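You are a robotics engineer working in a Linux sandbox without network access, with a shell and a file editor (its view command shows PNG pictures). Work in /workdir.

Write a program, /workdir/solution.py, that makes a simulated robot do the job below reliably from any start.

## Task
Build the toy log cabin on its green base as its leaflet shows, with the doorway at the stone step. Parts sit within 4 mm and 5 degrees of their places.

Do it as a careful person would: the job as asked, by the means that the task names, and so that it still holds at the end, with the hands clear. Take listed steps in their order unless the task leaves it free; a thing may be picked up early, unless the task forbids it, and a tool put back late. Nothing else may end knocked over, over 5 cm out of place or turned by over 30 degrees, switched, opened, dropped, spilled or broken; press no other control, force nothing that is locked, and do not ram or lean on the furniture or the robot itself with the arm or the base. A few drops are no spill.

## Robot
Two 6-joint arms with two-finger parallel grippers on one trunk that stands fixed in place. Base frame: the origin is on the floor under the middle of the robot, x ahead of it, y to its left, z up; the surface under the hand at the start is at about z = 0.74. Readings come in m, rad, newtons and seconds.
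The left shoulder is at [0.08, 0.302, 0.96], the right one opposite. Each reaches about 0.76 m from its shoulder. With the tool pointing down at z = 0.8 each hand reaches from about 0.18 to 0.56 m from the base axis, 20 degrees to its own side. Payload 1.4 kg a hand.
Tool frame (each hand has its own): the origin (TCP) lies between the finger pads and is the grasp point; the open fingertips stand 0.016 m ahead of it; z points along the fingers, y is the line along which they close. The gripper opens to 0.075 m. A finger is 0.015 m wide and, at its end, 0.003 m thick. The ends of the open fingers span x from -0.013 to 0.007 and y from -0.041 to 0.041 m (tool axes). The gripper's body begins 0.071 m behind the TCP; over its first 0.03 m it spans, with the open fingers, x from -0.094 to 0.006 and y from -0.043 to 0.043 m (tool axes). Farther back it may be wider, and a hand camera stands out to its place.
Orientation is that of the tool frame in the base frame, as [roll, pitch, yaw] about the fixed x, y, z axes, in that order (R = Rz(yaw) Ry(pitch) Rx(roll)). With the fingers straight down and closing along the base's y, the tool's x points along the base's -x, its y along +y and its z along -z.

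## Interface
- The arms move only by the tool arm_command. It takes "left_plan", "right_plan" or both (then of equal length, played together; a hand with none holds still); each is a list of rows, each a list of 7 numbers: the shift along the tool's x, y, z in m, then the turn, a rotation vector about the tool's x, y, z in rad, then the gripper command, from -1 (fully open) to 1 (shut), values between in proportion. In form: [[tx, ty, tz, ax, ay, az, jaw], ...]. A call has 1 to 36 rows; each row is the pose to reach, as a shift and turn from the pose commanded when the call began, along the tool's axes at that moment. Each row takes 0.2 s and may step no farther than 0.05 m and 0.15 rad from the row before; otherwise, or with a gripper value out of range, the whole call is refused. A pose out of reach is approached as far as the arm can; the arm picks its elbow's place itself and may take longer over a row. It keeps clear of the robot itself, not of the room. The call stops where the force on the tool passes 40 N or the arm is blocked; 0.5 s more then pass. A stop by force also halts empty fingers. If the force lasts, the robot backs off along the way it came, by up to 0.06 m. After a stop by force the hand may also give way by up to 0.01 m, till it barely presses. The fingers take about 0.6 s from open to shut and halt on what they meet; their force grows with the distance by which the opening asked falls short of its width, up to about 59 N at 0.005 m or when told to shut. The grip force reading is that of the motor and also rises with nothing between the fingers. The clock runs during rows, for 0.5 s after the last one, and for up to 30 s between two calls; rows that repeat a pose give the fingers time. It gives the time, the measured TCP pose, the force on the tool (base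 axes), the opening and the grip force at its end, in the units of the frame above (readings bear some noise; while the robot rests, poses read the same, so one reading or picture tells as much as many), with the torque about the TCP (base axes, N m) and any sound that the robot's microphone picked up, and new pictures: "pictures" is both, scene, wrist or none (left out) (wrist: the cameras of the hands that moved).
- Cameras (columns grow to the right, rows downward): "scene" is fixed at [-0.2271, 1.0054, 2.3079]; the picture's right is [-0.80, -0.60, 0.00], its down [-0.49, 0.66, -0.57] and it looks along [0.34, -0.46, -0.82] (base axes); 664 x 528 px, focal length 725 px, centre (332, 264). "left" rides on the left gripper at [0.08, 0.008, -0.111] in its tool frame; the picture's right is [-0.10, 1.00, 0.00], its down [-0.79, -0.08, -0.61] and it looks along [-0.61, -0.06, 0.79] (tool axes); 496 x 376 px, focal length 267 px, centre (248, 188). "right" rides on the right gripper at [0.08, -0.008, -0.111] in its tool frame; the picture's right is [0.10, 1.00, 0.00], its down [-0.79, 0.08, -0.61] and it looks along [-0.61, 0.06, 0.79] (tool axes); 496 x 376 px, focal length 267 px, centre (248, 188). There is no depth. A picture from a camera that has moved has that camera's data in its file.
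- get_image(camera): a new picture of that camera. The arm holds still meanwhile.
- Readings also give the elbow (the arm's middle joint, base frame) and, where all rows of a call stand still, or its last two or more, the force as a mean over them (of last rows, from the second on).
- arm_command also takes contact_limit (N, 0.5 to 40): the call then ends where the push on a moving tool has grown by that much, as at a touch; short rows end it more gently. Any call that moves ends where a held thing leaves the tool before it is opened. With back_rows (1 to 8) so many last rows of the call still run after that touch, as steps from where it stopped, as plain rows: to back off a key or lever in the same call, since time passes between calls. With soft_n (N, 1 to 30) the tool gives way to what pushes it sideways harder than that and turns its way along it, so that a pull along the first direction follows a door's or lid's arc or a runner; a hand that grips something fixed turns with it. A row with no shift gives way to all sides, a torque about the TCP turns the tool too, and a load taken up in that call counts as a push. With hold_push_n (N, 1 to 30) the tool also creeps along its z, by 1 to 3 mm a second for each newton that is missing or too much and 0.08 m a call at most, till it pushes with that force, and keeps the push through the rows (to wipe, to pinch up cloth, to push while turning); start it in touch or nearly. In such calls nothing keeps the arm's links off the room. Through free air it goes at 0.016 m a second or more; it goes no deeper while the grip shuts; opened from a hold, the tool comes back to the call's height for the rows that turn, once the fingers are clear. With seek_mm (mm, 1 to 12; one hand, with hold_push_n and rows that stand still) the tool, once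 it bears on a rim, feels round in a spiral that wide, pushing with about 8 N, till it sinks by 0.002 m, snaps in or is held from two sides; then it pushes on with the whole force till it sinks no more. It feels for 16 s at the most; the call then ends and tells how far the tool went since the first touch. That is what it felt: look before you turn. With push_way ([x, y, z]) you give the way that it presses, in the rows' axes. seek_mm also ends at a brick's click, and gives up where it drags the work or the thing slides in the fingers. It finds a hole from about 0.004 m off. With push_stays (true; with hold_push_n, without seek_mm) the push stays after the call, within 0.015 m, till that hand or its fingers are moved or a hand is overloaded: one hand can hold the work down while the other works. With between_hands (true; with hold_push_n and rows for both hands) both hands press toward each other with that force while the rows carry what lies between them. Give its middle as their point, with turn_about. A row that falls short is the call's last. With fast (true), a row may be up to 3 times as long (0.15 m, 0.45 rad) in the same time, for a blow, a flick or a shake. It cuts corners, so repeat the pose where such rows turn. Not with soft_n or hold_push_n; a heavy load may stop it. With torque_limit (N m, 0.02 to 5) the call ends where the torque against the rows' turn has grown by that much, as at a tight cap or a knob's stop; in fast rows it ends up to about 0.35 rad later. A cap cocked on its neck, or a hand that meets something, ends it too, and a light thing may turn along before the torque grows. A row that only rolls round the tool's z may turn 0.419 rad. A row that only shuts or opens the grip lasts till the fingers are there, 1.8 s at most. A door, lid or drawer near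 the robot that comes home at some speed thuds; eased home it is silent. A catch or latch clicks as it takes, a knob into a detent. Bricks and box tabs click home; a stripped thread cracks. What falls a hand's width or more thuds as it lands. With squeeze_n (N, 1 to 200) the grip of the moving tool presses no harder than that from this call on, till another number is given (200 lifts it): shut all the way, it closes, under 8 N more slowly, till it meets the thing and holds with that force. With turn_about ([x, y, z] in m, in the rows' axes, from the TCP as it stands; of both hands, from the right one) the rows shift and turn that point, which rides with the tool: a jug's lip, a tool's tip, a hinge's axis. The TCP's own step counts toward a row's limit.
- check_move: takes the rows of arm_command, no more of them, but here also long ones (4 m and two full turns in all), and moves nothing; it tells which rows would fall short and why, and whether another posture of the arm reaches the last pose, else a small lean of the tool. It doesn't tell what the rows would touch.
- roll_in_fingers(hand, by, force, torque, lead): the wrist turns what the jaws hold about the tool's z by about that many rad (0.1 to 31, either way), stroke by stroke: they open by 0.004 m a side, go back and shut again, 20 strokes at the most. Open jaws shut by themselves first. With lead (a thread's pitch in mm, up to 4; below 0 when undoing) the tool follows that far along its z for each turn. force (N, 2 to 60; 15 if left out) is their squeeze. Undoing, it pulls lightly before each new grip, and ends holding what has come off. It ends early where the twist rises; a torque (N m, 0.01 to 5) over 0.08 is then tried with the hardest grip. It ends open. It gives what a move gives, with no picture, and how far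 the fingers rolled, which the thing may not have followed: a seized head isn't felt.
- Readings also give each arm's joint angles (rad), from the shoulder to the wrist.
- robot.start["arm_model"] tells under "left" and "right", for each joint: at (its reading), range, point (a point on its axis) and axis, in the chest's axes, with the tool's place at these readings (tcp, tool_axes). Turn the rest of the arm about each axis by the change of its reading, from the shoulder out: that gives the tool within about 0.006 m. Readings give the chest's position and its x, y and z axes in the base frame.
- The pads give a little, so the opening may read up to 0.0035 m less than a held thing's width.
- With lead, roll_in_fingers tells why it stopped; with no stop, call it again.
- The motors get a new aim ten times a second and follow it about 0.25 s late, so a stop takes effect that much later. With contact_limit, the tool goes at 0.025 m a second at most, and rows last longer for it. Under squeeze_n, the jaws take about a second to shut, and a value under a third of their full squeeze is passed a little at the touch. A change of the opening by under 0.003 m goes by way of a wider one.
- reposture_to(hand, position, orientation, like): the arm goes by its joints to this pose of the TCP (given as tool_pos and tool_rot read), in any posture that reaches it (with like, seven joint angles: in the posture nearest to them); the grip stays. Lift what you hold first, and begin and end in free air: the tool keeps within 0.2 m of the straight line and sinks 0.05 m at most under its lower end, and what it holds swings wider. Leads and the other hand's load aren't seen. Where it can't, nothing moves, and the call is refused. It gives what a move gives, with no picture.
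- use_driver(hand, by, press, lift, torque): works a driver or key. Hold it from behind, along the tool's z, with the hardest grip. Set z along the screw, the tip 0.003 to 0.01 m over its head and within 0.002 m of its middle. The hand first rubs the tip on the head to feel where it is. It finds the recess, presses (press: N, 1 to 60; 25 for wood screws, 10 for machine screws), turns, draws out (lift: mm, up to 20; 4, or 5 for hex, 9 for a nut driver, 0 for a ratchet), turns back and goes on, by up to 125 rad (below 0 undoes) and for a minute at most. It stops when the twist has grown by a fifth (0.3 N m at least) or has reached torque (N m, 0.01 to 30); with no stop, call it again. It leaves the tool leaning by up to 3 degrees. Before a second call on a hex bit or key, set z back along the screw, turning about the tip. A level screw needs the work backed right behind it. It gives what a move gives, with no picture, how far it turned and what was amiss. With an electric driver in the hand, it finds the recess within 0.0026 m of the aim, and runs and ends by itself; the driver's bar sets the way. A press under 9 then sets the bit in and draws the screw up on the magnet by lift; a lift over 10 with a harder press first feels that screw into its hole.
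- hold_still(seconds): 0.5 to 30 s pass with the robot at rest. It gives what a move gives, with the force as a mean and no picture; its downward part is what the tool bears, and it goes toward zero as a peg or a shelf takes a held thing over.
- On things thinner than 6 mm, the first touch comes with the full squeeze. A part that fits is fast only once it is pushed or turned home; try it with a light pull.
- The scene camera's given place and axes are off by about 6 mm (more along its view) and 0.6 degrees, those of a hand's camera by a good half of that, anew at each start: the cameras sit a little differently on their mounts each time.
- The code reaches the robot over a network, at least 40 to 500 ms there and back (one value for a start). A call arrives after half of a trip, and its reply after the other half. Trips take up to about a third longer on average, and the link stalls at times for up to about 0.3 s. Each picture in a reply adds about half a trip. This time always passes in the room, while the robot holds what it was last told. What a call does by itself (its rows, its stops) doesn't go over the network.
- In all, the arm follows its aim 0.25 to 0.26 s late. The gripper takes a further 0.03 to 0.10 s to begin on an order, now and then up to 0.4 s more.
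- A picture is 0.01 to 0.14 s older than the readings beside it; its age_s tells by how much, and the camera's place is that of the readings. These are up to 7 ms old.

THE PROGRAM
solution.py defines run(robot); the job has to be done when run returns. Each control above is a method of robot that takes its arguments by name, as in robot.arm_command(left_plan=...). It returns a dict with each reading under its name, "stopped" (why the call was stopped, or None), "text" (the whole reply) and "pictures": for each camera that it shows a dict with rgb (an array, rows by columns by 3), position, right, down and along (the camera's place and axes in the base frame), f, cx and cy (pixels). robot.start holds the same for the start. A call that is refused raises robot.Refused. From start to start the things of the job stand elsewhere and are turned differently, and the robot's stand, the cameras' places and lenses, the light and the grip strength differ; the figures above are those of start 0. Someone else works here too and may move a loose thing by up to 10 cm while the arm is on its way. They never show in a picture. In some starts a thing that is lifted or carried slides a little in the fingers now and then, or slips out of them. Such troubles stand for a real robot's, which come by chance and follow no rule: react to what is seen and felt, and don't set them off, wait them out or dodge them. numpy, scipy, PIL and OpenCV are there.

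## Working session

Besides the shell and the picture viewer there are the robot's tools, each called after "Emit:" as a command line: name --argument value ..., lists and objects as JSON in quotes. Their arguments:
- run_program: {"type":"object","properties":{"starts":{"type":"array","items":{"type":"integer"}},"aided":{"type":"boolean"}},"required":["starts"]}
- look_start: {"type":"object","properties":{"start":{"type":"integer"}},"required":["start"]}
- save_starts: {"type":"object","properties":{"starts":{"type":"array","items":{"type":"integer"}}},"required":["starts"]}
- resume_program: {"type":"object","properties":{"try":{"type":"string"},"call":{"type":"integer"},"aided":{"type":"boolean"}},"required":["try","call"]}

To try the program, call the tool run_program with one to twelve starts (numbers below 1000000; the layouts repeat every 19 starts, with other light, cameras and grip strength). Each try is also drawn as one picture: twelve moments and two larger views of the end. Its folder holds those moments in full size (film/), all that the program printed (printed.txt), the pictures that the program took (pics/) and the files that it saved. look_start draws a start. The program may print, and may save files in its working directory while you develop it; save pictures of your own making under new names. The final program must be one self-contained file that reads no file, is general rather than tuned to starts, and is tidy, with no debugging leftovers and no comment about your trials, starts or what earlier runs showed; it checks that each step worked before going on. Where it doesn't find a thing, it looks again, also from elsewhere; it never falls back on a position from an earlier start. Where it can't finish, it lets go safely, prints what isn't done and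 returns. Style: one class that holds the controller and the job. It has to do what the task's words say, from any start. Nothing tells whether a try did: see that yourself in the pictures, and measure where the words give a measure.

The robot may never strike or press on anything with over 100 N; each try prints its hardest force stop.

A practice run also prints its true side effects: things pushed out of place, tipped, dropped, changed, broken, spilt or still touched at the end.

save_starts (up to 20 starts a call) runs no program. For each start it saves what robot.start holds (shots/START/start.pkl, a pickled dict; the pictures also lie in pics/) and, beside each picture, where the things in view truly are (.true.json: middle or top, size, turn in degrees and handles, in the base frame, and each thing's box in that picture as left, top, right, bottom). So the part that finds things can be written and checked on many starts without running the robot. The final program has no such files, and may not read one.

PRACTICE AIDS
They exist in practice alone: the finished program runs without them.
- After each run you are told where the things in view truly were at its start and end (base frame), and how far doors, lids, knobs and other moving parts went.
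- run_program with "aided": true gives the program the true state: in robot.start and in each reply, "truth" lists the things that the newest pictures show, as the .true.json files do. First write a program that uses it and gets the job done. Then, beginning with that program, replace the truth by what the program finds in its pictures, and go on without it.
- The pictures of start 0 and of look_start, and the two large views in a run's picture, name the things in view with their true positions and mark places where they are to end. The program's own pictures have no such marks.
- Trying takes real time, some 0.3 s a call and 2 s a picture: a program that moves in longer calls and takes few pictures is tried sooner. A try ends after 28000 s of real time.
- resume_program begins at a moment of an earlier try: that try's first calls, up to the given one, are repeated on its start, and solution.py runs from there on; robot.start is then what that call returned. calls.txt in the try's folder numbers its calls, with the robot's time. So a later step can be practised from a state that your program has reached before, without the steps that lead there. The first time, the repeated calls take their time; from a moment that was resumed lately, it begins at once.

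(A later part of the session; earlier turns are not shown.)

```bash
cd /workdir && cat src/i_plan.py src/j_work.py src/z_run.py
```

```text
    # Planning.

    def rate(self, arm, part, places, obstacles, among, picking=False):
        """The cost of some of the grips on a part, at each of these places and in each of its turns."""
        tools, entries, rises, openings, swings = (
            grip_values(part.kind, name) for name in ('tool', 'entry', 'rise', 'opening', 'swings'))
        places = (places[:, None] @ part.solid.symmetries)[:, :, None]
        costs = np.zeros((*places.shape[:2], len(tools))) + np.where(among, 0, np.inf)
        if picking:
            chosen = np.isfinite(costs) & swings
            swung = carry_balls((places @ entries @ inv(tools))[chosen], part_balls(part.solid))
            costs[chosen] = np.where(room_between(swung, obstacles + self.fixtures).min(1) > 0, 0, np.inf)
            tools = entries
        low = places @ tools
        for hands in (low, pose(way_out(low) * (rises[:, None] + 0.01)) @ low):
            angles, chosen = np.zeros((*costs.shape, 6)), np.isfinite(costs)
            angles[chosen], reached = self.solve(arm, hands[chosen])
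            costs[chosen] += np.where(reached, (np.maximum(0.9 - angles[chosen, 2], 0) / 0.4) ** 2, np.inf)
            for opening in np.unique(openings[np.isfinite(costs).any((0, 1))]):
                chosen = np.isfinite(costs) & (openings == opening)
                room = self.room(arm, angles[chosen], opening, obstacles, loaded=False)
                costs[chosen] += np.where(room > MM, (np.maximum(0.006 - room, 0) / 0.003) ** 2, np.inf)
        chosen = np.isfinite(costs)
        costs[chosen] += 2 * (room_between(carry_balls(hands[chosen], SIGHT), self.fixtures).min(1) < 0)
        return costs

    def rate_pick(self, arm, part, among, seat=None):
        """The cost of the grips on a part where it lies, now or when a seat's turn has come."""
        costs = self.rate(arm, part, self.place(part)[None], self.obstacles(part, seat), among, picking=True)[0]
        return costs + grip_values(part.kind, 'cost') + part.failures[arm]

    def rate_put(self, arm, part, seat, among):
        goal = self.place(self.base) @ seat.place
        costs = self.rate(arm, part, goal[None], self.obstacles(part, seat), among)[0]
        return costs + grip_values(part.kind, 'doubt') + 2 * self.setbacks[seat, arm]

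    def best_move(self, arm, part, here, there, **target):
        """The cheapest way to take a part to a seat or a spot, given the costs of the grips at both ends."""
        costs = here[:, None] + there
        first, second, index = np.unravel_index(costs.argmin(), costs.shape)
        turn, grip = part.solid.symmetries[first], Record(**vars(grips_for(part.kind)[index]))
        grip.tool, grip.entry = turn @ grip.tool, turn @ grip.entry
        choice = np.full(here.shape, False)
        choice[first, index] = True
        return Record(cost=costs.min(), arm=arm, part=part, grip=grip, choice=choice,
                      turn=part.solid.symmetries[second] @ inv(turn), **target)

    def free_spots(self, part):
        """Places on the table, in reach of an arm, where a part has room all round."""
        x, y, yaw = np.array(list(product(np.arange(0.27, 0.6, 0.04), np.arange(-0.4, 0.45, 0.04),
                                          range(0, 180, 30)))).T
        spots = pose(np.c_[x, y, 0 * x + TABLE_Z - part.solid.low[2]]) @ turned('z', yaw)
        balls = carry_balls(spots, part_balls(part.solid))
        room = room_between(balls, self.obstacles(part) + self.fixtures).min(1)
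        cells = ((balls[..., :2] - CELLS[0, :2]) / CELL).round().astype(int)
        free = grown(self.table.reshape(len(CELL_X), -1) >= 0, -4)[cells[..., 0], cells[..., 1]].all(1)
        chosen = np.flatnonzero(free & (room > 0.012) & (np.hypot(x - 0.06, abs(y) - 0.3) < 0.52))
        return spots[self.random.permutation(chosen)[:150]]

    def relays(self, part, seat, picks):
        """Moves that set a part down on a free spot; their cost includes the way on to its seat."""
        def cheapest(costs):
            return np.isfinite(costs.min(0)) & (costs.min(0) <= np.sort(costs.min(0))[9])

        spots, onward, moves = self.free_spots(part), [], []
        for arm in self.arms:
            puts = self.rate_put(arm, part, seat, ~grip_values(part.kind, 'swings')) + grip_values(part.kind, 'cost')
            costs = self.rate(arm, part, spots, self.obstacles(part, seat), cheapest(puts))
            onward.append((costs + puts.min(0)).min((1, 2)))
        for arm, here in picks.items():
            costs = self.rate(arm, part, spots, self.obstacles(part), cheapest(here))
            for spot, there, rest in zip(spots, costs, np.min(onward, 0)):
                detour = 3 + 2 * norm((spot - self.place(part))[:2, 3]) + min(rest, 40)
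                moves.append(self.best_move(arm, part, here, there + detour, seat=None, spot=spot))
        return moves

    def plan(self, seat, parts, straight=True):
        """The best move toward a seat: straight there if that is allowed, or first to a spot."""
        moves = []
        for limit in (4, np.inf):
            among = grip_values(seat.kind, 'cost') < limit
            picks = {part: {arm: self.rate_pick(arm, part, among) for arm in self.arms} for part in parts}
            for arm in self.arms if straight else ():
                puts = self.rate_put(arm, parts[0], seat, among)
                moves += [self.best_move(arm, part, picks[part][arm], puts, seat=seat) for part in parts]
            if any(move.cost < 7 for move in moves):
                break
        else:
            part = min(parts, key=lambda part: np.min(list(picks[part].values())))
            moves += self.relays(part, seat, picks[part])
        return cheapest_of(moves)

    def last_seat(self, part):
        return [seat for seat in self.seats if seat.kind == part.kind][-1]

    def is_endangered(self, part):
        """Whether the growing cabin will make a loose part much harder to pick up than it is now."""
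        def ease(limit, seat=None):
            return min(self.rate_pick(arm, part, grip_values(part.kind, 'cost') < limit, seat).min()
                       for arm in self.arms)

        part.handy = part.handy or part.moves > 0 or ease(3, self.last_seat(part)) < 5
        return not part.handy and ease(np.inf, self.last_seat(part)) > ease(np.inf) + 4

    def next_move(self, seat):
        """What to do for an open seat: clear what lies on it, save parts from being walled in, or fill it."""
        for part in sorted((part for part in self.parts if part.seat), key=lambda part: -part.seat.step):
            if part.seat.step > seat.step:
                return self.plan(part.seat, [part], straight=False)
        for part in self.loose():
            if part.kind != seat.kind and self.is_endangered(part):
                move = self.plan(self.last_seat(part), [part], straight=False)
                if move:
                    return move
        parts = [part for part in self.parts if part.seat is seat] or self.loose(seat.kind)
        move = self.plan(seat, parts)
        balls = np.array([carry_balls(self.place(part), part_balls(part.solid)) for part in parts])
        gaps = {part: room_between(balls, [(part.solid, self.place(part))]).min()
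                for part in self.loose() if part not in parts}
        for part in sorted(gaps, key=gaps.get):
            if move is None and gaps[part] < 0.04:
                move = self.plan(self.last_seat(part), [part], straight=False)
        return move

    def seat_place(self, seat):
        """A seat's pose on the base, shifted with the parts that it rests on."""
        points, shifts = carry(seat.place, seat.bearings), np.zeros(seat.bearings.shape)
        for below in self.parts:
            if below.seat and below.seat.step < seat.step:
                inside = np.max([depth_in(hull, carry(inv(below.due), points)) for hull in below.solid.hulls], 0)
                shifts[inside > -MM] = (carry(self.local(below) @ inv(below.due), points) - points)[inside > -MM]
        shifts -= np.clip(shifts, -seat.slack, seat.slack)
        span = points[-1] - points[0]
        yaw = np.cross(span, shifts[-1] - shifts[0])[2] / (span @ span + 1e-9)
        return pose(points.mean(0) + shifts.mean(0), yaw * UP) @ pose(-points.mean(0)) @ seat.place

    # Handling the parts.

    def pick(self, arm, part, grip):
        """Grips a part and lifts it. Gives up if the part is not as it was seen before."""
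        def above(height):
            return lambda: pose(way_out(self.place(part) @ grip.entry) * height) @ self.place(part) @ grip.entry

        def in_place():
            return part in self.parts and part.support > 0.3 and self.has_room(arm, above(0)(), part)

        arm.opening, part.support, part.expected = grip.opening, 0, 0.7
        if not self.travel(arm, above(grip.rise + 0.015)(), focus=part):
            return False
        rough = np.diag(1 / spread(7, 4, 7, 3, 3, 3))
        if not (in_place() and self.steer(arm, arm.hand, above(grip.rise + 0.013), rough, part) < 1.8 and in_place()):
            return False
        fine = np.diag(1 / spread(2.5, 2, 1.5, 2, 2.5, 2))
        self.settle(arm, arm.hand, above(0)(), fine, 5)
        if self.misfit(arm.hand, above(0)(), fine) > 2:
            return False
        self.hand_over(part, arm.hand)
        arm.held, part.seat, part.seated, part.grip = part, None, False, grip
        self.set_fingers(arm, 0)
        self.note('gripped', round(arm.width / MM, 1), 'of', grip.width / MM)  # DEV
        if not grip.least < arm.width < grip.width + 0.003:
            self.let_go(arm, None)
            self.back_off(arm, way_out(self.place(arm.hand)), grip.rise + 0.015, part)
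            return False

        # The pads square the part up; along them it stays as it was seen, and there it may slide.
        across = abs(grip.tool[:2, 1]).argmax()
        part.sliding = np.array([across == 1, across == 0, True, across == 0 or grip.rounded, across == 1, False])
        part.play = np.where(part.sliding, spread(1, 1, 0.6, 1.2, 1, 1), spread(0.4, 0.4, 0.4, 0.6, 0.6, 0.6))
        seen = twist_to(inv(grip.entry), self.local(part))
        self.reset(part, arm.hand, moved(inv(grip.tool), seen * part.sliding), part.play)
        part.expected = 0.7
        self.back_off(arm, self.place(part)[:3, 2], 0.035, part)
        return True

    def back_off(self, arm, way, distance, focus=None):
        hands = pose(np.outer((0.3, 1), way * distance)) @ self.place(arm.hand)
        self.drive(arm, self.solve(arm, hands)[0], 2 * CREEP, focus=focus)

    def let_go(self, arm, parent):
        part, arm.held = arm.held, None
        self.hand_over(part, parent)
        part.expected = 0.7
        self.set_fingers(arm, min(part.grip.opening, part.grip.width + 0.012))

    def press(self, arm, part, height):
        """Lowers a held part by the shoulder alone, a little firmer each time, till it is this low."""
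        for firmness in (0.001, 0.003, 0.005):
            place = self.place(part)
            if place[2, 3] > height:
                rise = place[2, :3] @ self.joint_twists(arm, part)[:3, 1]
                turn = SHOULDER * (height - firmness - place[2, 3]) / rise
                self.drive(arm, [self.true_angles(arm) + turn], CREEP, look=False, free=False)

    def look_after_push(self, arm):
        self.loosen(self.base, spread(0.3, 0.3, 0, 0, 0, 0.1))
        for part in self.parts:
            self.loosen(part, JOLT * (part.parent is self.base))
        self.relax(arm, focus=arm.held)

    def lower(self, arm, part, goal, stages, tolerance):
        """Lines a held part up so that the shoulder's arc leads it past each rim, and lowers it."""
        upright = levelling(goal())
        for hover, rim, depth in stages:
            arc = self.joint_twists(arm, part)[:, 1]
            arc /= (upright @ arc)[2]
            shear = np.eye(6) - np.outer(upright @ arc - np.eye(6)[2], np.eye(6)[2])
            if self.steer(arm, part, lambda: moved(pose(rim * UP) @ goal(), arc * (hover - rim)),
                          shear @ upright / tolerance[:, None], part) > 4:
                break
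            self.press(arm, part, goal()[2, 3] + depth)
            self.look_after_push(arm)
            self.note('lower', twist_to(goal(), self.place(part)) / UNIT, round(part.support, 2))  # DEV
            if self.place(part)[2, 3] > goal()[2, 3] + depth + MM:
                break
            tolerance = np.maximum(tolerance, spread(0.7, 0.7, 0, 0, 0, 0.5))

    def centre(self, arm, part, due):
        """Shifts a held part that is down, and with it the parts below, toward the middle of their slack."""
        tolerance = np.maximum(2 * FINE[part.kind] * [0, 0, 0, 1, 1, 1], spread(1.2, 1.2, 1, 0, 0, 1))
        for _ in range(3):
            place, upright = self.place(part), levelling(self.place(part))
            miss = upright @ twist_to(place, self.place(self.base) @ due) * [1, 1, 0, 0, 0, 1]
            goal, gauge = moved(place, inv(upright) @ miss), upright / tolerance[:, None]
            self.note('centre', miss / UNIT)  # DEV
            if self.misfit(part, goal, gauge) < 1 or not self.nudge(arm, part, goal, gauge, 0.25):
                break
            self.look_after_push(arm)

    def put(self, move):
        """Sets a held part into its seat, or down on a spot of the table. Lets go once it is down."""
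        arm, part, seat = move.arm, move.part, move.seat
        stages, bearings = (seat.stages, seat.bearings) if seat else (np.array([(8, 0, 0.8)]) * MM, np.zeros((1, 3)))
        tolerance = FINE[part.kind] * (1 if seat else [4, 4, 2, 1.5, 1.5, 4])

        def goal(aside=np.zeros(6)):
            return moved((self.place(self.base) @ self.seat_place(seat) if seat else move.spot) @ move.turn, aside)

        def hover():
            return pose((stages[0, 0] + 0.01) * UP) @ goal()

        def is_down(margin):
            miss = carry(self.place(part), bearings) - carry(goal(), bearings)
            return miss[:, 2].max() < margin and (not seat or abs(miss).max() < 0.005)

        aside, misses = np.zeros(6), []
        for attempt in range(9):
            if attempt == 0 or self.apart(part, hover()):
                hand = hover() @ inv(self.local(part))
                if (attempt and not self.has_room(arm, hand)) or not self.travel(arm, hand, focus=part):
                    return False
            if seat and (self.base.lost or part.support < 0.15):
                return False
            self.lower(arm, part, lambda: goal(aside), stages, tolerance)
            if is_down(0.0036 if attempt else 0.0026):
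                if seat:
                    self.centre(arm, part, seat.place @ move.turn)
                self.release(move, goal())
                return True
            held, camera = (inv(level(goal(), 0)) @ [self.place(part), self.place(arm.camera)])[:, :3, 3]
            misses.append(held[:2])
            aside[:2] = next_aim(misses, 2.2 * FINE[part.kind][:2], unit(held - camera)[:2])
            self.note('aim', misses[-1] / MM, aside[:2] / MM)  # DEV
            self.back_off(arm, UP, max(hover()[2, 3] - 0.008 - self.place(part)[2, 3], 0.003), part)
        return False

    def release(self, move, goal):
        """Opens the fingers, draws them back, and sees where the part has come to rest."""
        arm, part, seat = move.arm, move.part, move.seat
        self.let_go(arm, self.base if seat else None)
        part.moves, part.failures = part.moves + 1, defaultdict(float)
        if seat:
            part.seat, part.due = seat, seat.place @ move.turn
            rest = self.seat_place(seat) @ move.turn
            slid = np.clip(twist_to(rest, self.local(part)), -KNOCK, KNOCK) * [1, 1, 0, 0, 0, 1]
            self.reset(part, self.base, moved(rest, slid), np.zeros(6))
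            self.doubt(self.neighbours(seat))
        else:
            self.reset(part, None, level(self.place(part), goal[2, 3]), spread(2, 2, 0.2, 1, 0.2, 2))
        self.back_off(arm, way_out(self.place(arm.hand)), part.grip.rise + 0.012, part)

    def set_aside(self, move):
        """Frees the hand of a part that would not go down where it was meant to."""
        for _ in range(2):
            picks = {move.arm: np.where(move.choice, 0, np.inf)}
            aside = cheapest_of(self.relays(move.part, move.seat or self.last_seat(move.part), picks))
            if aside and self.put(aside):
                return
        raise GiveUp(f'a {move.part.kind} could not be set down')

    # Checking the cabin.

    def ends_step(self, seat):
        return seat is [other for other in self.seats if other.step == seat.step][-1]

    def neighbours(self, seat):
        """The parts to check once a seat is filled: its step's when that is whole, at the end the roof's too."""
        step = [other for other in self.seats if other.step == seat.step and self.ends_step(seat)]
        return [part for part in self.parts if part.seat in (self.seats[-3:] if seat is self.seats[-1] else [seat, *step])]

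    def doubt(self, parts):
        for part in parts:
            self.loosen(part, KNOCK)
            part.support = 0

    def is_seated(self, part):
        """Whether a part lies in its seat. If so, the filter is told that it lies flat there."""
        seat = part.seat
        rest = self.seat_place(seat) @ inv(seat.place) @ part.due
        heights = (carry(inv(rest) @ self.local(part), seat.bearings) - seat.bearings)[:, 2]
        miss = twist_to(part.due, self.local(part))
        self.note('seated', part.kind, miss / UNIT, heights / MM, round(part.support, 2))  # DEV
        if heights.max() > 0.0027 or norm(miss[:3]) > 0.0037 or norm(miss[3:]) > 4.5 * DEG:
            return False
        self.assume(self.base, part, rest, spread(5, 5, 0.3, 0.7, 0.3 if len(heights) > 1 else 1, 5))
        return True

    def inspect(self, arm, parts, sides=1):
        """Looks at parts till each has shown well in its seat from so many sides, or twice out of it."""
        verdicts = {part: [True] * bool(part.support > 0.5 and self.is_seated(part)) for part in parts}
        across = self.place(arm.hand)[:2, 1]
        facing = np.arctan2(-across[0], across[1]) * arm.side / DEG
        for part, yaw in product(parts, sorted((-60, 10, -110), key=lambda yaw: abs(yaw - facing) < 35)):
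            unsure = [each for each in parts if sum(verdicts[each]) < sides and verdicts[each].count(False) < 2]
            if part in unsure:
                self.doubt(unsure)
                part.expected = 0.7
                self.look_at(arm, self.place(part)[:3, 3], yaw, 10, 0.2, part)
                for each in unsure:
                    if each.support > (0.4 if each is part else 0.6):
                        verdicts[each].append(self.is_seated(each))
        for part in parts:
            part.seated = verdicts[part][-1:] == [True]
            if not verdicts[part]:
                self.forget(part)

    # The job.

    def open_seats(self):
        return [seat for seat in self.seats if not any(part.seat is seat and part.seated for part in self.parts)]

    def carry_out(self, move):
        arm, part, seat = move.arm, move.part, move.seat
        self.note('plan', part.kind, arm.name, round(move.cost, 1), self.place(part)[:2, 3], move.grip.label, 'seat %d' % self.seats.index(seat) if seat else move.spot[:2, 3])  # DEV
        try:
            if not self.pick(arm, part, move.grip):
                part.failures[arm] += 2 * move.choice
            elif not self.put(move):
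                self.set_aside(move)
                self.setbacks[seat, arm] += 1
                below = [other for other in self.parts if other.seat and seat and other.seat.step == seat.step - 1]
                self.doubt(below)
                self.inspect(arm, below)
            elif seat:
                self.inspect(arm, self.neighbours(seat), 1 + self.ends_step(seat))
        except Slipped:
            self.note('SLIPPED')  # DEV
            self.let_go(arm, None)
            self.forget(part)
            self.back_off(arm, UP, 0.04)

    def build(self):
        tries = Counter()
        while self.open_seats():
            seat = self.open_seats()[0]
            self.checkpoint(seat)  # DEV
            tries[seat] += 1
            if tries[seat] > 16:
                raise GiveUp(f'a {seat.kind} could not be seated')
            if not self.searched:
                self.search()
            if self.loose(seat.kind) or any(part.seat is seat for part in self.parts):
                move = self.next_move(seat)
                if move is None:
                    raise GiveUp(f'no {seat.kind} is in reach')
                self.carry_out(move)
            else:
                tries[seat] += 4
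                self.rouse(1)

    def clear_hands(self):
        """Lowers what a hand still holds till it rests, lets go, and takes both hands away."""
        for arm in self.arms:
            if arm.held:
                with suppress(Slipped):
                    self.press(arm, arm.held, self.place(arm.held)[2, 3] - 0.02)
                self.let_go(arm, None)
                self.back_off(arm, UP, 0.05)
        for arm in sorted(self.arms, key=lambda arm: arm.parked):
            self.park(arm)

    def run(self):
        try:
            if self.base is not None:  # DEV
                self.survey = lambda: None  # DEV
            self.survey()
            self.build()
        except (GiveUp, self.robot.Refused) as reason:
            print(f'Not finished: {reason}. Not in place:', ', '.join(seat.kind for seat in self.open_seats()))
        with suppress(GiveUp, self.robot.Refused):
            self.clear_hands()


def run(robot):
    CabinBuilder(robot).run()
```

```bash
cd /workdir && cat src/b_vision.py src/dev.py load.py
```

```text
# Vision. A tone is (log red/green, log green/blue, log brightness), with the lit table's
# brightness as zero.

TONES = np.array([(-0.17, -0.05, -0.3), (-0.08, 0.72, -0.3), (0.4, 0.72, -0.2), (0.5, 0.5, -0.8),
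                  (1.0, 0.25, -0.7), (0.13, 0.18, -0.8), (0.12, 0.18, 0.1), (0.16, 0.24, -1.1)])
SHADING = np.array([0.06, 0.14, -0.4])
TONE_METRIC = inv(np.outer(SHADING, SHADING) + np.diag([0.06, 0.12, 0.25]) ** 2)


def tone(rgb):
    logs = np.log(rgb + 5)
    return np.stack([logs[..., 0] - logs[..., 1], logs[..., 1] - logs[..., 2],
                     np.log(rgb.mean(-1) + 12)], -1)


def colour_cast(picture):
    """What has to be taken off a camera's tones, judged from the table."""
    tones = tone(cv2.blur(picture['rgb'].astype(np.float32), (5, 5))).reshape(-1, 3)
    table = tones[(tones[:, 0] < -0.08) & (tones[:, 1] < 0.1)]
    if len(table) < 5000:
        return np.array([0, 0, 4.9])
    lit = table[table[:, 2] >= np.median(table[:, 2])]
    return np.median(lit, 0) - (-0.19, -0.1, 0)


def make_view(picture, cast):
    rgb = picture['rgb'].astype(np.float32)
    a, b, light = np.moveaxis(tone(cv2.GaussianBlur(rgb, (0, 0), 0.7)) - cast, -1, 0)
    labels = np.full(a.shape, GREY, np.uint8)
    labels[a < -0.03 - 0.07 * light] = TABLE
    warm = a > 0.22 - 0.12 * light
    labels[warm] = np.where(b - a + 0.25 * light > 0.08, WOOD, BROWN)[warm]
    labels[(b - 2 * a > 0.5) & (b > 0.3)] = GREEN
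    labels[(a > 0.5) & (b < 1.1 * a - 0.4)] = RED
    return Record(rgb=rgb, labels=labels, light=light, focal=picture['f'],
                  centre=np.array([picture['cx'], picture['cy']]), size=np.array(a.shape[::-1]))


def project(view, points):
    return points[..., :2] / np.maximum(points[..., 2:], 0.005) * view.focal + view.centre


def rays(view, pixels):
    return np.c_[(pixels - view.centre) / view.focal, np.ones(len(pixels))]


def ground(view, camera, pixels, height):
    """Where the rays through these pixels meet a level plane."""
    ways = rays(view, pixels) @ camera[:3, :3].T
    return camera[:3, 3] + ways * ((height - camera[2, 3]) / np.minimum(ways[:, 2:], -0.02))


def sample(image, pixels):
    pixels = (pixels - 0.5).astype(np.float32)
    return cv2.remap(image, pixels[..., 0], pixels[..., 1], cv2.INTER_LINEAR,
                     borderMode=cv2.BORDER_REPLICATE)


def grown(mask, pixels):
    """A mask made wider, or narrower if pixels is negative."""
    disc = cv2.getStructuringElement(cv2.MORPH_ELLIPSE, (2 * abs(pixels) + 1,) * 2)
    return (cv2.dilate if pixels > 0 else cv2.erode)(mask.astype(np.uint8), disc) > 0


def silhouette(view, solid, place):
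    """The pixels that a shape covers. Here and below, places are in the camera's frame."""
    mask = np.zeros(view.labels.shape, np.uint8)
    for part in solid.pieces:
        corners = carry(place, part.corners)
        if corners[:, 2].max() > 0.02:
            hull = cv2.convexHull(((project(view, corners) - 0.5) * 8).astype(np.int32))
            cv2.fillConvexPoly(mask, hull, 1, shift=3)
    return mask > 0


def behind_robot(view, camera):
    """The pixels in which the robot's own shoulder plate shows."""
    ways = rays(view, np.argwhere(view.labels >= 0)[:, ::-1] + 0.5) @ camera[:3, :3].T
    sides = np.array([SHAPES['robot'].low, SHAPES['robot'].high]) - camera[:3, 3]
    one, other = sides[..., None] / (ways.T + 1e-12)
    entry = np.minimum(one, other).max(0)
    return ((entry > 0) & (entry < np.maximum(one, other).min(0))).reshape(view.labels.shape)


def cast_rays(view, solids, places, pixels):
    """Depth, shape, colour and normal of what lies nearest behind each pixel."""
    ways, count = rays(view, pixels), len(pixels)
    depth, owner = np.full(count, 9.0), np.full(count, -1)
    colour, normal = np.full(count, TABLE), np.zeros((count, 3))

    def within(among, corners):
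        box = project(view, corners)
        return among[((pixels[among] >= box.min(0)) & (pixels[among] <= box.max(0))).all(1)]

    for i, (solid, place) in enumerate(zip(solids, places)):
        near = within(np.arange(count), carry(place, solid.corners))
        eye = inv(place)[:3, 3]
        for part in solid.pieces if len(near) else ():
            k = within(near, carry(place, part.corners))
            if not len(k):
                continue
            normals = part.normals @ place[:3, :3].T
            slope = ways[k] @ normals.T + 1e-12
            crossing = (part.offsets - part.normals @ eye) / slope
            entries = np.where(slope < 0, crossing, -9)
            entry = entries.max(1)
            hit = (entry > 0.01) & (entry < depth[k]) & (entry < np.where(slope > 0, crossing, 9).min(1))
            k = k[hit]
            depth[k], owner[k], colour[k] = entry[hit], i, part.colour
            normal[k] = normals[entries[hit].argmax(1)]
    return depth, owner, colour, normal


def edge_points(view, solid, place, spacing):
    """Points along the contours and creases that face the camera, and their normals in the picture."""
    start, end, one, other = np.moveaxis(solid.edges, 1, 0)
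    to_eye = inv(place)[:3, 3] - start
    first, second = (to_eye * one).sum(1) > 0, (to_eye * other).sum(1) > 0
    depth = carry(place, (start + end) / 2)[:, 2]
    shown = np.flatnonzero((first != second) | (first & ((one * other).sum(1) < 0.7)))
    length = norm(end - start, axis=1)[shown] * view.focal / np.maximum(depth[shown], 0.06)
    counts = (length / spacing + shown * 0.618 % 1).astype(int)
    edge = np.repeat(shown, counts)
    along = (np.arange(len(edge)) - np.repeat(counts.cumsum() - counts, counts) + 0.5) / np.repeat(counts, counts)
    points = start[edge] + along[:, None] * (end - start)[edge]
    seen = carry(place, points)
    pixels = project(view, seen)
    way = project(view, carry(place, points + MM * unit(end - start)[edge])) - pixels
    keep = ((seen[:, 2] > 0.03) & (pixels > 4).all(1) & (pixels < view.size - 4).all(1)
            & (norm(way, axis=1) * seen[:, 2] > 0.35 * MM * view.focal))
    return points[keep], seen[keep], unit(way[keep])[:, ::-1] * [-1, 1]


def visible_edges(view, solids, places):
    """The edge points that nothing hides, with the colours expected on their two sides."""
    found = [edge_points(view, solid, place, 3) for solid, place in zip(solids, places)]
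    body = np.repeat(np.arange(len(found)), [len(f[0]) for f in found])
    points, seen, normals = (np.concatenate(x) for x in zip(*found))
    pixels = project(view, seen)
    probes = np.vstack([pixels + step * normals for step in (-0.15, 0.15, -2.2, 2.2)])
    depth, owner, colour, normal = (x.reshape(4, len(body), *x.shape[1:])
                                    for x in cast_rays(view, solids, places, probes))

    def same(i, j):
        return (colour[i] == colour[j]) & ((normal[i] * normal[j]).sum(1) > 0.7)

    ahead = seen[:, 2] - depth[:2]
    shown = (ahead * abs((normal[:2] * unit(seen)).sum(-1)) < 0.4 * MM).all(0) & (owner[:2] == body).any(0)
    step = ~same(0, 1) | (owner[0] != owner[1]) | (abs(depth[0] - depth[1]) > 3 * MM)
    alone = np.where(colour[0] != colour[1], (colour[:2] == colour[2:]).all(0), same(0, 2) & same(1, 3))
    on_finger = (colour == FINGER).any(0)
    finger_rim = (body == 0) & (colour[0] != colour[1])
    keep = shown & step & alone & (colour != HIDDEN).all(0) & (~on_finger | finger_rim)
    keep &= ~view.blocked[tuple(pixels.astype(int).T[::-1])]
    for side, step in enumerate(both(7)):
        x, y = np.clip(pixels + step * normals, 0, view.size - 1).astype(int).T
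        backdrop = finger_rim & (colour[side] == TABLE) & (view.labels[y, x] != GREY)
        colour[side, backdrop] = view.labels[y, x][backdrop]
    contrast = TONES[colour[1, keep]] - TONES[colour[0, keep]]
    gap = (contrast @ TONE_METRIC * contrast).sum(1)
    return Record(body=body[keep], points=points[keep], normals=normals[keep], coloured=gap > 9,
                  outward=(1.0 * (owner[0] == body) - (owner[1] == body))[keep],
                  filter=contrast @ TONE_METRIC / np.maximum(gap, 1)[:, None])


def find_edges(view, edges, pixels, reach):
    """How far along its normal each edge lies from the given pixel, and how clear it is (0 to 1)."""
    steps = np.arange(-reach - 3, reach + 3.1, 0.5)
    lines = pixels[:, None] + steps[:, None] * edges.normals[:, None]
    along = edges.normals[:, None, ::-1] * [1, -1]
    profile = sum(sample(view.rgb, lines + side * along) for side in (-1, 0, 1)) / 3
    tones = tone(profile)
    change = tones[:, 4:] - tones[:, :-4]
    rise = np.where(edges.coloured[:, None], (change * edges.filter[:, None]).sum(-1),
                    1.5 * abs(change[..., 2]))
    rise, left, right, offsets = rise[:, 4:-4], rise[:, 3:-5], rise[:, 5:-3], steps[6:-6]
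    rise = np.where((rise >= right) & (rise > left), rise, 0)
    best = (np.minimum(rise, 0.6) * np.exp(-(offsets / reach) ** 2)).argmax(1)
    row = np.arange(len(best))

    # The edge lies where the colour is an even mix of the colours on its two sides.
    window = profile[row[:, None], best[:, None] + 6 + np.arange(-4, 5)]
    mix = (window[:, :1] + window[:, -1:]) / 2
    level = np.where(edges.coloured[:, None], ((tone(window) - tone(mix)) * edges.filter[:, None]).sum(-1),
                     ((window - mix) * (window[:, -1:] - mix)).sum(-1))
    crosses = (level[:, :-1] <= 0) & (level[:, 1:] > 0)
    k = np.where(crosses, abs(np.arange(8) - 3.5), 9).argmin(1)
    share = level[row, k] / np.minimum(level[row, k] - level[row, k + 1], -1e-9)
    clear = np.clip((rise[row, best] - 0.12) / 0.25, 0, 1) * crosses.any(1)
    return np.where(clear > 0, offsets[best] + (k - 4 + share) / 2, 0), clear


def edge_motion(view, edges, places):
    """The pixel of each edge point, and how a twist of its body moves it along its normal."""
    frames = places[edges.body]
    seen = carry(frames, edges.points[:, None])[:, 0]
    slope = np.c_[edges.normals, -(edges.normals * seen[:, :2]).sum(1) / seen[:, 2]] * view.focal / seen[:, 2:]
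    slope = (slope[:, None] @ frames[:, :3, :3])[:, 0]
    return project(view, seen), np.c_[slope, np.cross(edges.points, slope)]


def overlap(view, worth, corners, places):
    """The sum of worth under the convex outline of these corners, for each of several places."""
    sums = []
    for outline in np.clip(project(view, carry(places, corners)) - 0.5, -2000, 2000):
        low = np.clip(outline.min(0).astype(int), 0, view.size - 1)
        high = np.clip(outline.max(0).astype(int) + 2, low + 1, view.size)
        mask = np.zeros((high - low)[::-1], np.uint8)
        cv2.fillConvexPoly(mask, cv2.convexHull(((outline - low) * 8).astype(np.int32)), 1, shift=3)
        sums.append(np.vdot(worth[low[1]:high[1], low[0]:high[0]], mask))
    return np.array(sums)


def climb(view, worth, corners, place, steps):
    """Moves a shape by ever smaller twists for as long as its overlap grows."""
    steps = np.vstack([np.zeros(6), steps, -steps])
    for scale in (1, 0.5, 0.25, 0.12):
        for _ in range(15):
            places = moved(place, steps * scale)
            scores = overlap(view, worth, corners, places)
            place = places[scores.argmax()]
            if scores.argmax() == 0:
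                break
    return scores.max(), place


def colour_worth(view, colour, unknown):
    """How much each pixel speaks for a thing of this colour lying there."""
    table = np.full(HIDDEN, -1, np.float32)
    if colour in (WOOD, BROWN):
        table[[WOOD, BROWN]] = 0.5
    elif colour == GREEN:
        table[[WOOD, BROWN, RED, GREY]] = 0
    table[colour] = 1
    return table[view.labels] * ~unknown


def recognise(view, camera, blob, unknown, kinds):
    """The kind of loose part that covers a blob best: its share of the blob, its name and its pose."""
    outside = np.where(view.labels == GREY, -0.1, 1) * ~grown(blob, 1)
    worth = (np.where(blob, 1, -outside) * ~unknown).astype(np.float32)
    pixels = np.argwhere(blob)[:, ::-1] + 0.5
    guesses = []
    for kind in kinds:
        solid = SHAPES[kind]
        middle = solid.bulk.mean(0)[2]
        centre = ground(view, camera, pixels, TABLE_Z - solid.low[2] + middle).mean(0) - middle * UP
        places = inv(camera) @ pose(centre) @ turned('z', np.arange(0, 180, 10))
        place = places[overlap(view, worth, solid.bulk, places).argmax()]
        score, place = climb(view, worth, solid.bulk, place, np.diag(spread(6, 6, 0, 0, 0, 5))[[0, 1, 5]])
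        hue = (view.labels[blob] == solid.colour).mean()
        fits = carry(camera @ place, solid.bulk)[:, 0].min() > TABLE_FRONT
        guesses.append((fits * score / len(pixels) - 0.1 * (1 - hue), kind, camera @ place))
    return max(guesses, key=lambda guess: guess[0])


def recognise_base(view, camera, unknown):
    """The base's place in the camera's frame; its sills and its step tell which way round it lies."""
    solid, worth = SHAPES['base'], colour_worth(view, GREEN, unknown)
    green = grown(grown((view.labels == GREEN) & ~unknown, -3), 3)
    centre = np.median(ground(view, camera, np.argwhere(green)[:, ::-1], TABLE_Z + 0.02), 0) - 0.02 * UP
    grid = np.argwhere(~unknown[::3, ::3]) * 3
    labels, guesses = view.labels[tuple(grid.T)], []
    for place in inv(camera) @ pose(centre) @ turned('z', np.arange(0, 360, 30)):
        place = climb(view, worth, solid.bulk, place, np.diag(spread(20, 20, 0, 0, 0, 8))[[0, 1, 5]])[1]
        place = climb(view, worth, solid.bulk, place, np.diag(spread(6, 6, 6, 2, 2, 2)))[1]
        colours = cast_rays(view, [solid], [place], grid[:, ::-1] + 0.5)[2]
        guesses.append((((colours == GREEN) != (labels == GREEN)).sum() / max((colours == GREEN).sum(), 1), place))
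    return min(guesses, key=lambda guess: guess[0])


def support(edges, slopes, found, body):
    """The share of a body's edges that were found, for the way of moving where it is least."""
    mine = edges.body == body
    rows = slopes[mine] * spread(1, 1, 1, 1, 1, 1) * np.where(edges.coloured[mine], 1, 0.4)[:, None]
    every, some = (rows.T @ (rows * share) + 10 * np.eye(6) for share in (1, found[mine, None]))
    return np.linalg.eigvals(inv(every) @ some).real.min() * min(mine.sum() / 20, 1)


def is_gone(absence, backing):
    """Whether so much ground shows in a body's outline, and so few of its edges, that it isn't there."""
    return (absence > 0.2 + 0.3 * backing) & (backing < 0.7)


def normal_equations(edges, slopes, miss, weight, count):
    """Least squares for the twists of all bodies. Blur may make each outline a little fat or thin."""
    information, pull = np.zeros((count, 6, count, 6)), np.zeros((count, 6))
    terms = np.c_[slopes, miss, edges.outward]
    for body in range(count):
        mine = edges.body == body
        sums = terms[mine].T @ (terms * weight[:, None])[mine]
        sums -= np.outer(sums[7], sums[7]) / (sums[7, 7] + 0.25 ** -2)
        information[body, :, body], pull[body] = sums[:6, :6], sums[:6, 6]
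    return information.reshape(6 * count, -1), pull.ravel()


# ---- development hooks ----
import io, os, pickle, time, traceback, types
UNIT = spread(1, 1, 1, 1, 1, 1)
np.set_printoptions(precision=1, suppress=True, linewidth=200)


def draw(rgb, s, k=2):
    im = cv2.resize(rgb[..., ::-1].astype(np.uint8), None, fx=k, fy=k, interpolation=cv2.INTER_CUBIC)
    for p, f, c in zip(s.pixels, s.found, s.edges.coloured):
        cv2.circle(im, tuple(((p * k - .5) * 8).astype(int).tolist()), 6, ((0, 255, 0) if c else (255, 255, 0)) if f else ((0, 0, 255) if c else (255, 0, 255)), -1, cv2.LINE_AA, 3)
    return im


class Saver(pickle.Pickler):
    def persistent_id(self, o):
        if o is Record: return ('R',)
        if isinstance(o, Record):
            for k, v in SHAPES.items():
                if o is v: return ('S', k)
            for i, v in enumerate(SEATS):
                if o is v: return ('T', i)


class Loader(pickle.Unpickler):
    def persistent_load(self, p):
        return {'R': lambda: Record, 'S': lambda: SHAPES[p[1]], 'T': lambda: SEATS[p[1]], 'B': lambda: SHAPES['robot'], 'U': lambda: SHAPES['unseen']}[p[0]]()


class Spy:
    def __init__(s, robot): s.r, s.start, s.Refused, s.calls, s.last, s.log = robot, robot.start, robot.Refused, 0, robot.start, []
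    def __getattr__(s, name):
        def call(**kw):
            r = getattr(s.r, name)(**kw); s.calls += 1
            if name != 'check_move': s.last = r
            s.log.append((s.calls, name, kw, {k: v for k, v in r.items() if k not in ('pictures',)}))
            return r
        return call


class Dev(CabinBuilder):
    n = 0; lines = None; saving = True; quiet = True
    def note(self, *a):
        def f(x):
            if isinstance(x, list) and x and isinstance(x[0], tuple): return ' '.join('%s:%s%s' % (y[0][:3], y[1], '/%s' % y[2] if y[2] > .03 else '') for y in x)
            if isinstance(x, np.ndarray) and x.shape == (2,): return str(x.round(3).tolist())
            return str(x)
        line = 'c%d p%d ' % (getattr(self.robot, 'calls', 0), self.n) + ' '.join(map(f, a))
        if self.lines is not None: self.lines.append(line)
        if self.saving: open('live.txt', 'a').write(line + '\n')
        if not self.quiet: print(line)
    def state(self):
        return {k: (v.astype(np.float32) if k in ('table', 'interest') else v) for k, v in vars(self).items() if k not in ('robot', 'shown', 'first', 'last_view', 'lines', 'quiet', 'saving', 'survey')}
    def dump(self, name, *more):
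        with open(name, 'wb') as f: Saver(f).dump((self.state(), *more))
    def checkpoint(self, seat):
        if self.saving: self.dump('st/seat%02d_c%d.pkl' % (self.seats.index(seat), self.robot.calls))
    def match(self, *a):
        r = super().match(*a)
        if getattr(self, 'first', None) is None: self.first = self.shown
        return r
    def observe(self, arm, picture, focus=None):
        self.n += 1; self.first = None
        if self.saving:
            p = dict(picture); p['rgb'] = cv2.imencode('.png', p['rgb'])[1]
            self.dump('st/%03d.pkl' % self.n, arm, p, focus)
        before = self.place(arm.hand); t = time.process_time()
        super().observe(arm, picture, focus)
        self.note('seen', arm.name, '%.1fs' % (time.process_time() - t), twist_to(before, self.place(arm.hand)) / UNIT, *(['held', twist_to(arm.held.anchor, self.local(arm.held)) / UNIT] if arm.held else []))
        if self.saving and self.first is not None: cv2.imwrite('st/%03d.jpg' % self.n, draw(picture['rgb'], self.first)[:560])


def restore(path, robot=None):
    with open(path, 'rb') as f: state, *more = Loader(f).load()
    b = Dev.__new__(Dev); vars(b).update(state); b.robot = robot
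    return b, *more


def run(robot):
    os.makedirs('st', exist_ok=True)
    spy = Spy(robot); pickle.dump({k: v for k, v in robot.start.items() if k != 'pictures'}, open('start.pkl', 'wb'))
    if RESUME:
        b = restore(RESUME, spy)[0]; spy.calls = int(RESUME.split('_c')[-1][:-4])
    else: b = Dev(spy)
    b.lines = []; t = time.time()
    try: b.run()
    except Exception: print(traceback.format_exc()[-1500:])
    finally:
        open('log.txt', 'w').write('\n'.join(b.lines) + '\n'); b.dump('end.pkl'); pickle.dump(spy.log, open('calls.pkl', 'wb'))
        print('pictures', b.n, 'calls', spy.calls, 'clock', spy.last['clock'], 'real', round(time.time() - t), 'parts', len(b.parts))
import glob,pickle,time,sys
_src=''.join(open(f).read() for f in sorted(glob.glob('/workdir/src/[a-z]_*.py'))+['/workdir/src/dev.py'])
open('/tmp/prog.py','w').write(_src)
exec(compile(_src,'/tmp/prog.py','exec'))
from mont import mont
Dev.saving=False; Dev.quiet=False
PAL=np.array([(200,120,60),(0,200,0),(0,200,255),(0,70,150),(0,0,255),(128,128,128)],np.uint8)
def rundir(n): return '/workdir/runs/'+n if '_' in str(n) else glob.glob('/workdir/runs/%03d_*'%int(n))[0]
def picture(run,n):
    b,arm,p,focus=restore(rundir(run)+'/st/%03d.pkl'%n); p['rgb']=cv2.imdecode(p['rgb'],1); b.n-=1; return b,arm,p,focus
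def crop(run,n,box,k,gamma=0.6):
    b,arm,p,f=picture(run,n); x0,y0,x1,y1=box
    im=(255*(p['rgb'][y0:y1,x0:x1,::-1]/255.)**gamma).astype(np.uint8)
    return cv2.resize(im,None,fx=k,fy=k,interpolation=cv2.INTER_CUBIC)
```

```bash
cd /workdir && cat src/a_geometry.py | sed -n 1,234p; cat sl1.py; cat rg.py
```

```text
"""Builds the toy log cabin.

The hand cameras are matched against models of the parts, edge by edge. One Kalman filter
holds the places of the parts together with the errors of the arms and the camera mounts.
Each part is gripped so that both its pick and its place are in reach, steered over its seat
by sight, lowered, and checked after the fingers have let go.
"""
from collections import Counter, defaultdict
from contextlib import suppress
from functools import lru_cache
from itertools import accumulate, product

import cv2
import numpy as np
from numpy.linalg import inv, norm

MM = 1e-3
DEG = np.pi / 180
TABLE_Z, TABLE_FRONT = 0.74, 0.13
UP = np.array([0.0, 0.0, 1.0])
CROSS = np.cross(np.eye(3), np.eye(3)[:, None]).reshape(3, 9)


class Record:
    """Named values."""

    def __init__(self, **values):
        vars(self).update(values)


# Rigid motions. A pose is a 4 x 4 matrix, a twist is a shift followed by a rotation vector.

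def skew(v):
    return (v @ CROSS).reshape(*v.shape, 3)


def unit(v):
    return v / np.maximum(norm(v, axis=-1, keepdims=True), 1e-12)


def pose(shift=(0, 0, 0), turn=(0, 0, 0)):
    shift, turn = np.broadcast_arrays(np.asarray(shift, float), np.asarray(turn, float))
    angle, k = norm(turn, axis=-1)[..., None, None] / np.pi, skew(turn)
    result = np.tile(np.eye(4), (*shift.shape[:-1], 1, 1))
    result[..., :3, :3] += np.sinc(angle) * k + np.sinc(angle / 2) ** 2 / 2 * (k @ k)
    result[..., :3, 3] = shift
    return result


def turned(axis, degrees):
    return pose(turn=np.multiply.outer(np.asarray(degrees) * DEG, np.eye(3)['xyz'.index(axis)]))


def moved(start, twist):
    twist = np.asarray(twist, float)
    return start @ pose(twist[..., :3], twist[..., 3:])


def twist_to(start, end):
    """The twist, in the axes of start, that leads from start to end."""
    d = inv(start) @ end
    sine = (d[..., [2, 0, 1], [1, 2, 0]] - d[..., [1, 2, 0], [2, 0, 1]]) / 2
    cosine = (d[..., 0, 0] + d[..., 1, 1] + d[..., 2, 2] - 1) / 2
    angle = np.arctan2(norm(sine, axis=-1), cosine)
    return np.concatenate([d[..., :3, 3], unit(sine + 1e-15) * angle[..., None]], -1)


def adjoint(frame):
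    turn = frame[:3, :3]
    return np.block([[turn, skew(frame[:3, 3]) @ turn], [np.zeros((3, 3)), turn]])


def carry(frame, points):
    """Points (n x 3) given in a frame, or in each of many, in the axes of its parent."""
    return points @ np.swapaxes(frame[..., :3, :3], -1, -2) + frame[..., None, :3, 3]


def spread(x, y, z, roll, pitch, yaw):
    """A size for each way of moving, given in mm and degrees."""
    return np.array([x * MM, y * MM, z * MM, roll * DEG, pitch * DEG, yaw * DEG])


# Shapes: unions of convex pieces, drawn up in mm.

TABLE, GREEN, WOOD, BROWN, RED, GREY, STONE, FINGER, HIDDEN = range(9)


def piece(low, high, colour):
    """The convex solid between two polygons with matching corners."""
    low, high = np.array(low) * MM, np.array(high) * MM
    middle, count = (low + high).mean(0) / 2, len(low)
    sides = unit(np.cross(np.roll(low, -1, 0) - low, high - low))
    sides *= np.sign(((low - middle) * sides).sum(1))[:, None]
    cap = unit(np.cross(low[1] - low[0], low[2] - low[0]))
    cap = np.tile(cap * np.sign((high[0] - low[0]) @ cap), (count, 1))
    normals = np.vstack([sides, -cap[0], cap[0]])
    edges = np.stack([np.vstack([low, low, high]),
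                      np.vstack([high, np.roll(low, -1, 0), np.roll(high, -1, 0)]),
                      np.vstack([sides, sides, sides]),
                      np.vstack([np.roll(sides, 1, 0), -cap, cap])], 1)
    return Record(corners=np.vstack([low, high]), normals=normals, edges=edges, colour=colour,
                  offsets=(normals * np.vstack([low, low[0], high[0]])).sum(1))


def prism(outline, axis, span, colour, at=(0, 0, 0)):
    outline = np.array(outline, float)
    return piece(*[np.insert(outline, axis, end, 1) + at for end in span], colour)


def block(x, y, z, colour):
    return prism([(x[0], y[0]), (x[1], y[0]), (x[1], y[1]), (x[0], y[1])], 2, z, colour)


def both(size):
    return (-size, size)


def box_round(pieces):
    corners = np.vstack([p.corners for p in pieces]) / MM
    return block(*zip(corners.min(0), corners.max(0)), HIDDEN)


def shape(pieces, hulls=None, turns=2):
    """The hulls stand for the shape in tests for room, and the first of them is its bulk."""
    hulls = hulls or [box_round(pieces)]
    corners = np.unique(np.vstack([p.corners for p in pieces]).round(6), axis=0)
    bulk = corners[depth_in(hulls[0], corners) > -0.1 * MM]
    low, high = corners.min(0), corners.max(0)
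    return Record(pieces=pieces, hulls=hulls, corners=corners, bulk=bulk, low=low, high=high,
                  edges=np.vstack([p.edges for p in pieces]), colour=pieces[0].colour,
                  symmetries=turned('z', np.arange(turns) * 360 / turns))


def depth_in(part, points):
    """How deep each point lies inside a convex piece; below zero outside."""
    return (part.offsets - points @ part.normals.T).min(-1)


def log_pieces(half, notches, axis=0, at=(0, 0, 0), bottom=-99):
    """A round log with flats, and with notches from above and below."""
    cuts = [-half, *[notch + side for notch in notches for side in both(11.25)], half]
    pieces = []
    for i, span in enumerate(zip(cuts, cuts[1:])):
        top, corners = (4.75, 5) if i % 2 else (9.5, 9)
        angles = np.linspace(*np.arcsin(np.array([max(-top, bottom), top]) / 10.45), corners)
        side = 10.45 * np.c_[np.cos(angles), np.sin(angles)]
        pieces.append(prism(np.vstack([side, side[::-1] * [-1, 1]]), axis, span, WOOD, at))
    return pieces


def base_shape():
    plate = block(both(110), (-105, 85), (0, 20), GREEN)
    step = block(both(21.5), (-73.6, -54.4), (20, 26), STONE)
    path = block(both(12), (-104, -73.6), (20, 21), HIDDEN)
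    sills = [log_pieces(67, both(40), 1, (x, 0, 22.2), -2.2) for x in both(55)]
    return shape([plate, step, path, *sills[0], *sills[1]], [plate, step, *map(box_round, sills)])


def gable_shape():
    slope = [(6.8, 4), (66.2, 4), (66.2, 15), (6.8, 49.4)]
    lip = [(66.2, 4), (76, 4), (76, 18.5), (70, 21.7), (66.2, 15)]
    foot = [(51.3, 0), (76, 0), (76, 4), (51.3, 4)]
    pieces = [block(both(6.8), both(8.9), (4, 39.1), BROWN), block(both(28.7), both(8.9), (0, 4), BROWN)]
    pieces += [prism(np.array(outline) * [side, 1], 1, both(8.9), BROWN)
               for side in both(1) for outline in (slope, lip, foot)]
    half = np.array([(76, 0), (76, 19), (70, 22), (7, 50)])
    return shape(pieces, [prism(np.vstack([half, half[::-1] * [-1, 1]]), 1, both(8.9), HIDDEN)])


def ridge_shape():
    beam = [block(both(82), both(6), (3.8, 21.7), BROWN)]
    beam += [block(x, both(6), (0, 3.8), BROWN) for x in ((-82, -65.5), both(44.5), (65.5, 82))]
    peg = block(both(3.3), both(3.3), (21.7, 33.5), BROWN)
    return shape([*beam, peg], [box_round(beam), peg])


def roof_shape():
    ribs = [block((x - 2.7, x + 2.7), both(33.25), (4.8, 12.1), RED) for x in range(-76, 77, 38)]
    cleats = [block((x - 3.5, x + 3.5), both(27.6), (-6.4, 0), RED) for x in both(39.7)]
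    return shape([block(both(82), both(33.25), (0, 4.8), RED), *ribs, *cleats])


def chimney_shape():
    pieces, cap = [block(both(10.9), both(10.9), (0, 25.9), GREY)], (25.9, 30.5)
    for rim in ((4.15, 13), (-13, -4.15)):
        pieces += [block(rim, both(13), cap, GREY), block(both(4.15), rim, cap, GREY)]
    return shape(pieces, turns=4)


def stand_shape(outline, half):
    solid = [prism(outline, 1, both(half), HIDDEN)]
    return shape(solid, solid)


SHAPES = {'long log': shape(log_pieces(82, both(55))), 'medium log': shape(log_pieces(67, both(40))),
          'short log': shape(log_pieces(27, [0])), 'gable': gable_shape(), 'ridge beam': ridge_shape(),
          'roof panel': roof_shape(), 'chimney': chimney_shape(), 'base': base_shape(),
          'leaflet': stand_shape([(0, 0), (300, 0), (150, 285)], 215),
          'unseen': stand_shape([(0, 0), (600, 0), (160, 300)], 400),
          'robot': shape([block((-200, 170), both(440), (795, 855), HIDDEN)])}

# Sections of a finger: z, front x, back x, and inner and outer y beyond half the opening.
FINGER_SECTIONS = np.array([[16, 5.2, -5.1, 0, 2.6], [11.9, 5.5, -10.4, 0, 3.2],
                            [-10.6, 5.2, -29.2, 0.6, 7.5], [-30, 5.6, -43.3, 1.4, 15.2],
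                            [-54, 4.9, -57, 2, 26]])


def finger_rings(width, side):
    return np.array([[(x, side * (y + width / MM / 2), z)
                      for x, y in ((front, inner), (back, inner), (back, outer), (front, outer))]
                     for z, front, back, inner, outer in FINGER_SECTIONS])


@lru_cache(64)
def hand_shape(width):
    rings = [finger_rings(width, side) for side in both(1)]
    return shape([piece(a, b, FINGER) for ring in rings for a, b in zip(ring, ring[1:])]
                 + [block((-94, 7), both(75), (-100, -54), HIDDEN)])


@lru_cache(64)
def hand_balls(width):
    """Centres and radii of balls that stand for the hand in tests for room, the fingers first."""
    balls = []
    for side in both(1):
        rings = finger_rings(width, side) + [0, 0, 3]
        for ring in np.vstack([rings, (rings[1:-1] + rings[2:]) / 2]):
            count = int((ring[0, 0] - ring[1, 0]) / 8) + 2
            balls += [(*p, 0) for a, b in (ring[:2], ring[2:]) for p in np.linspace(a, b, count)]
    reach = max(43, width / MM / 2 + 20)
    balls += [(x, y, z, 11) for x in np.linspace(-86, -2, 6) for y in np.linspace(-reach, reach, 6)
              for z in (-72, -88)]
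    balls += [(84, 0, -115, 19), (50, 0, -115, 10), (20, 0, -115, 10), (-44, 0, -130, 38)]
    return np.array(balls) * MM
from load import *
import os,re
# slides of held parts: last well-fitted pose in the hand against the nominal grip
np.set_printoptions(precision=1, suppress=True, linewidth=220)
for d in sorted(glob.glob('runs/01[57]_*')):
    r=os.path.basename(d)
    if r.startswith('015'): continue
    L=open(d+'/log.txt').read().split('\n'); hist={}
    big=[l for l in L if ' refit ' in l]
    N=len(glob.glob(d+'/st/[0-9]*.pkl')); prev=None; cur=[]
    for n in range(2,N+1):
        b,arm,p,f=restore(d+'/st/%03d.pkl'%n)
        held=[a for a in b.arms if a.held]
        if held:
            q=held[0].held; t=twist_to(inv(q.grip.tool),b.local(q))/UNIT; cur.append((n,q.kind,t,q.support,q.grip.label))
        if (not held) and cur:
            T=np.array([c[2] for c in cur]); 
            if abs(T[-1]-T[0]).max()>4: 
                k=abs(np.diff(T,axis=0)).max(1).argmax()
                print(r,cur[0][1],cur[0][4],'p%d-%d jump at p%d'%(cur[0][0],cur[-1][0],cur[k][0]),T[0],'->',T[-1],'sup %.2f'%cur[-1][3])
            cur=[]
from load import *
import os
np.set_printoptions(precision=1, suppress=True, linewidth=220, sign=' ', floatmode='fixed')
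for d in sorted(glob.glob('runs/%s_*'%sys.argv[1])):
    r=os.path.basename(d)
    if r=='017_start2' or int(r.split('start')[1])%2!=int(sys.argv[2]): continue
    L=open(d+'/log.txt').read().split('\n'); seat=None
    for i,l in enumerate(L):
        if ' plan ' in l: seat=int(l.split()[-1]) if 'ridge' in l and 'seat' in l else None
        if seat and ' lower ' in l:
            n=int(l.split()[1][1:]); row=[]
            for k in (n-1,n):
                b,arm,p,f=picture(r,k); b.quiet=True; b.observe(arm,p,f); S=b.seats[seat]
                P=inv(b.place(b.base))@b.place(arm.held); P=P@min(arm.held.solid.symmetries,key=lambda t:norm(twist_to(S.place,P@t)[3:]))
                low=np.array([(-55,0,3.8),(55,0,3.8)])*MM
                e=(carry(P,low)-carry(S.place,low))/MM
                G=sorted([q for q in b.parts if q.kind=='gable'],key=lambda q:q.seat.place[0,3]); pt=np.array([(0,0,42.)])*MM
                g=np.array([(carry(b.local(q),pt)-carry(q.due,pt))[0,:2]/MM for q in G])
                row.append('dx %s dy %s z %s'%(e[:,0]-g[:,0],e[:,1]-g[:,1],e[:,2]))
            cam=(inv(b.place(b.base))@b.place(arm.camera))[:3,3]
            print(r[9:],'p%d'%n,'MISS' if ' aim ' in L[i+1] else ' ok ',' | '.join(row),'| gx',g[:,0],'cam',(cam[:2]*1000).round().astype(int))
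```

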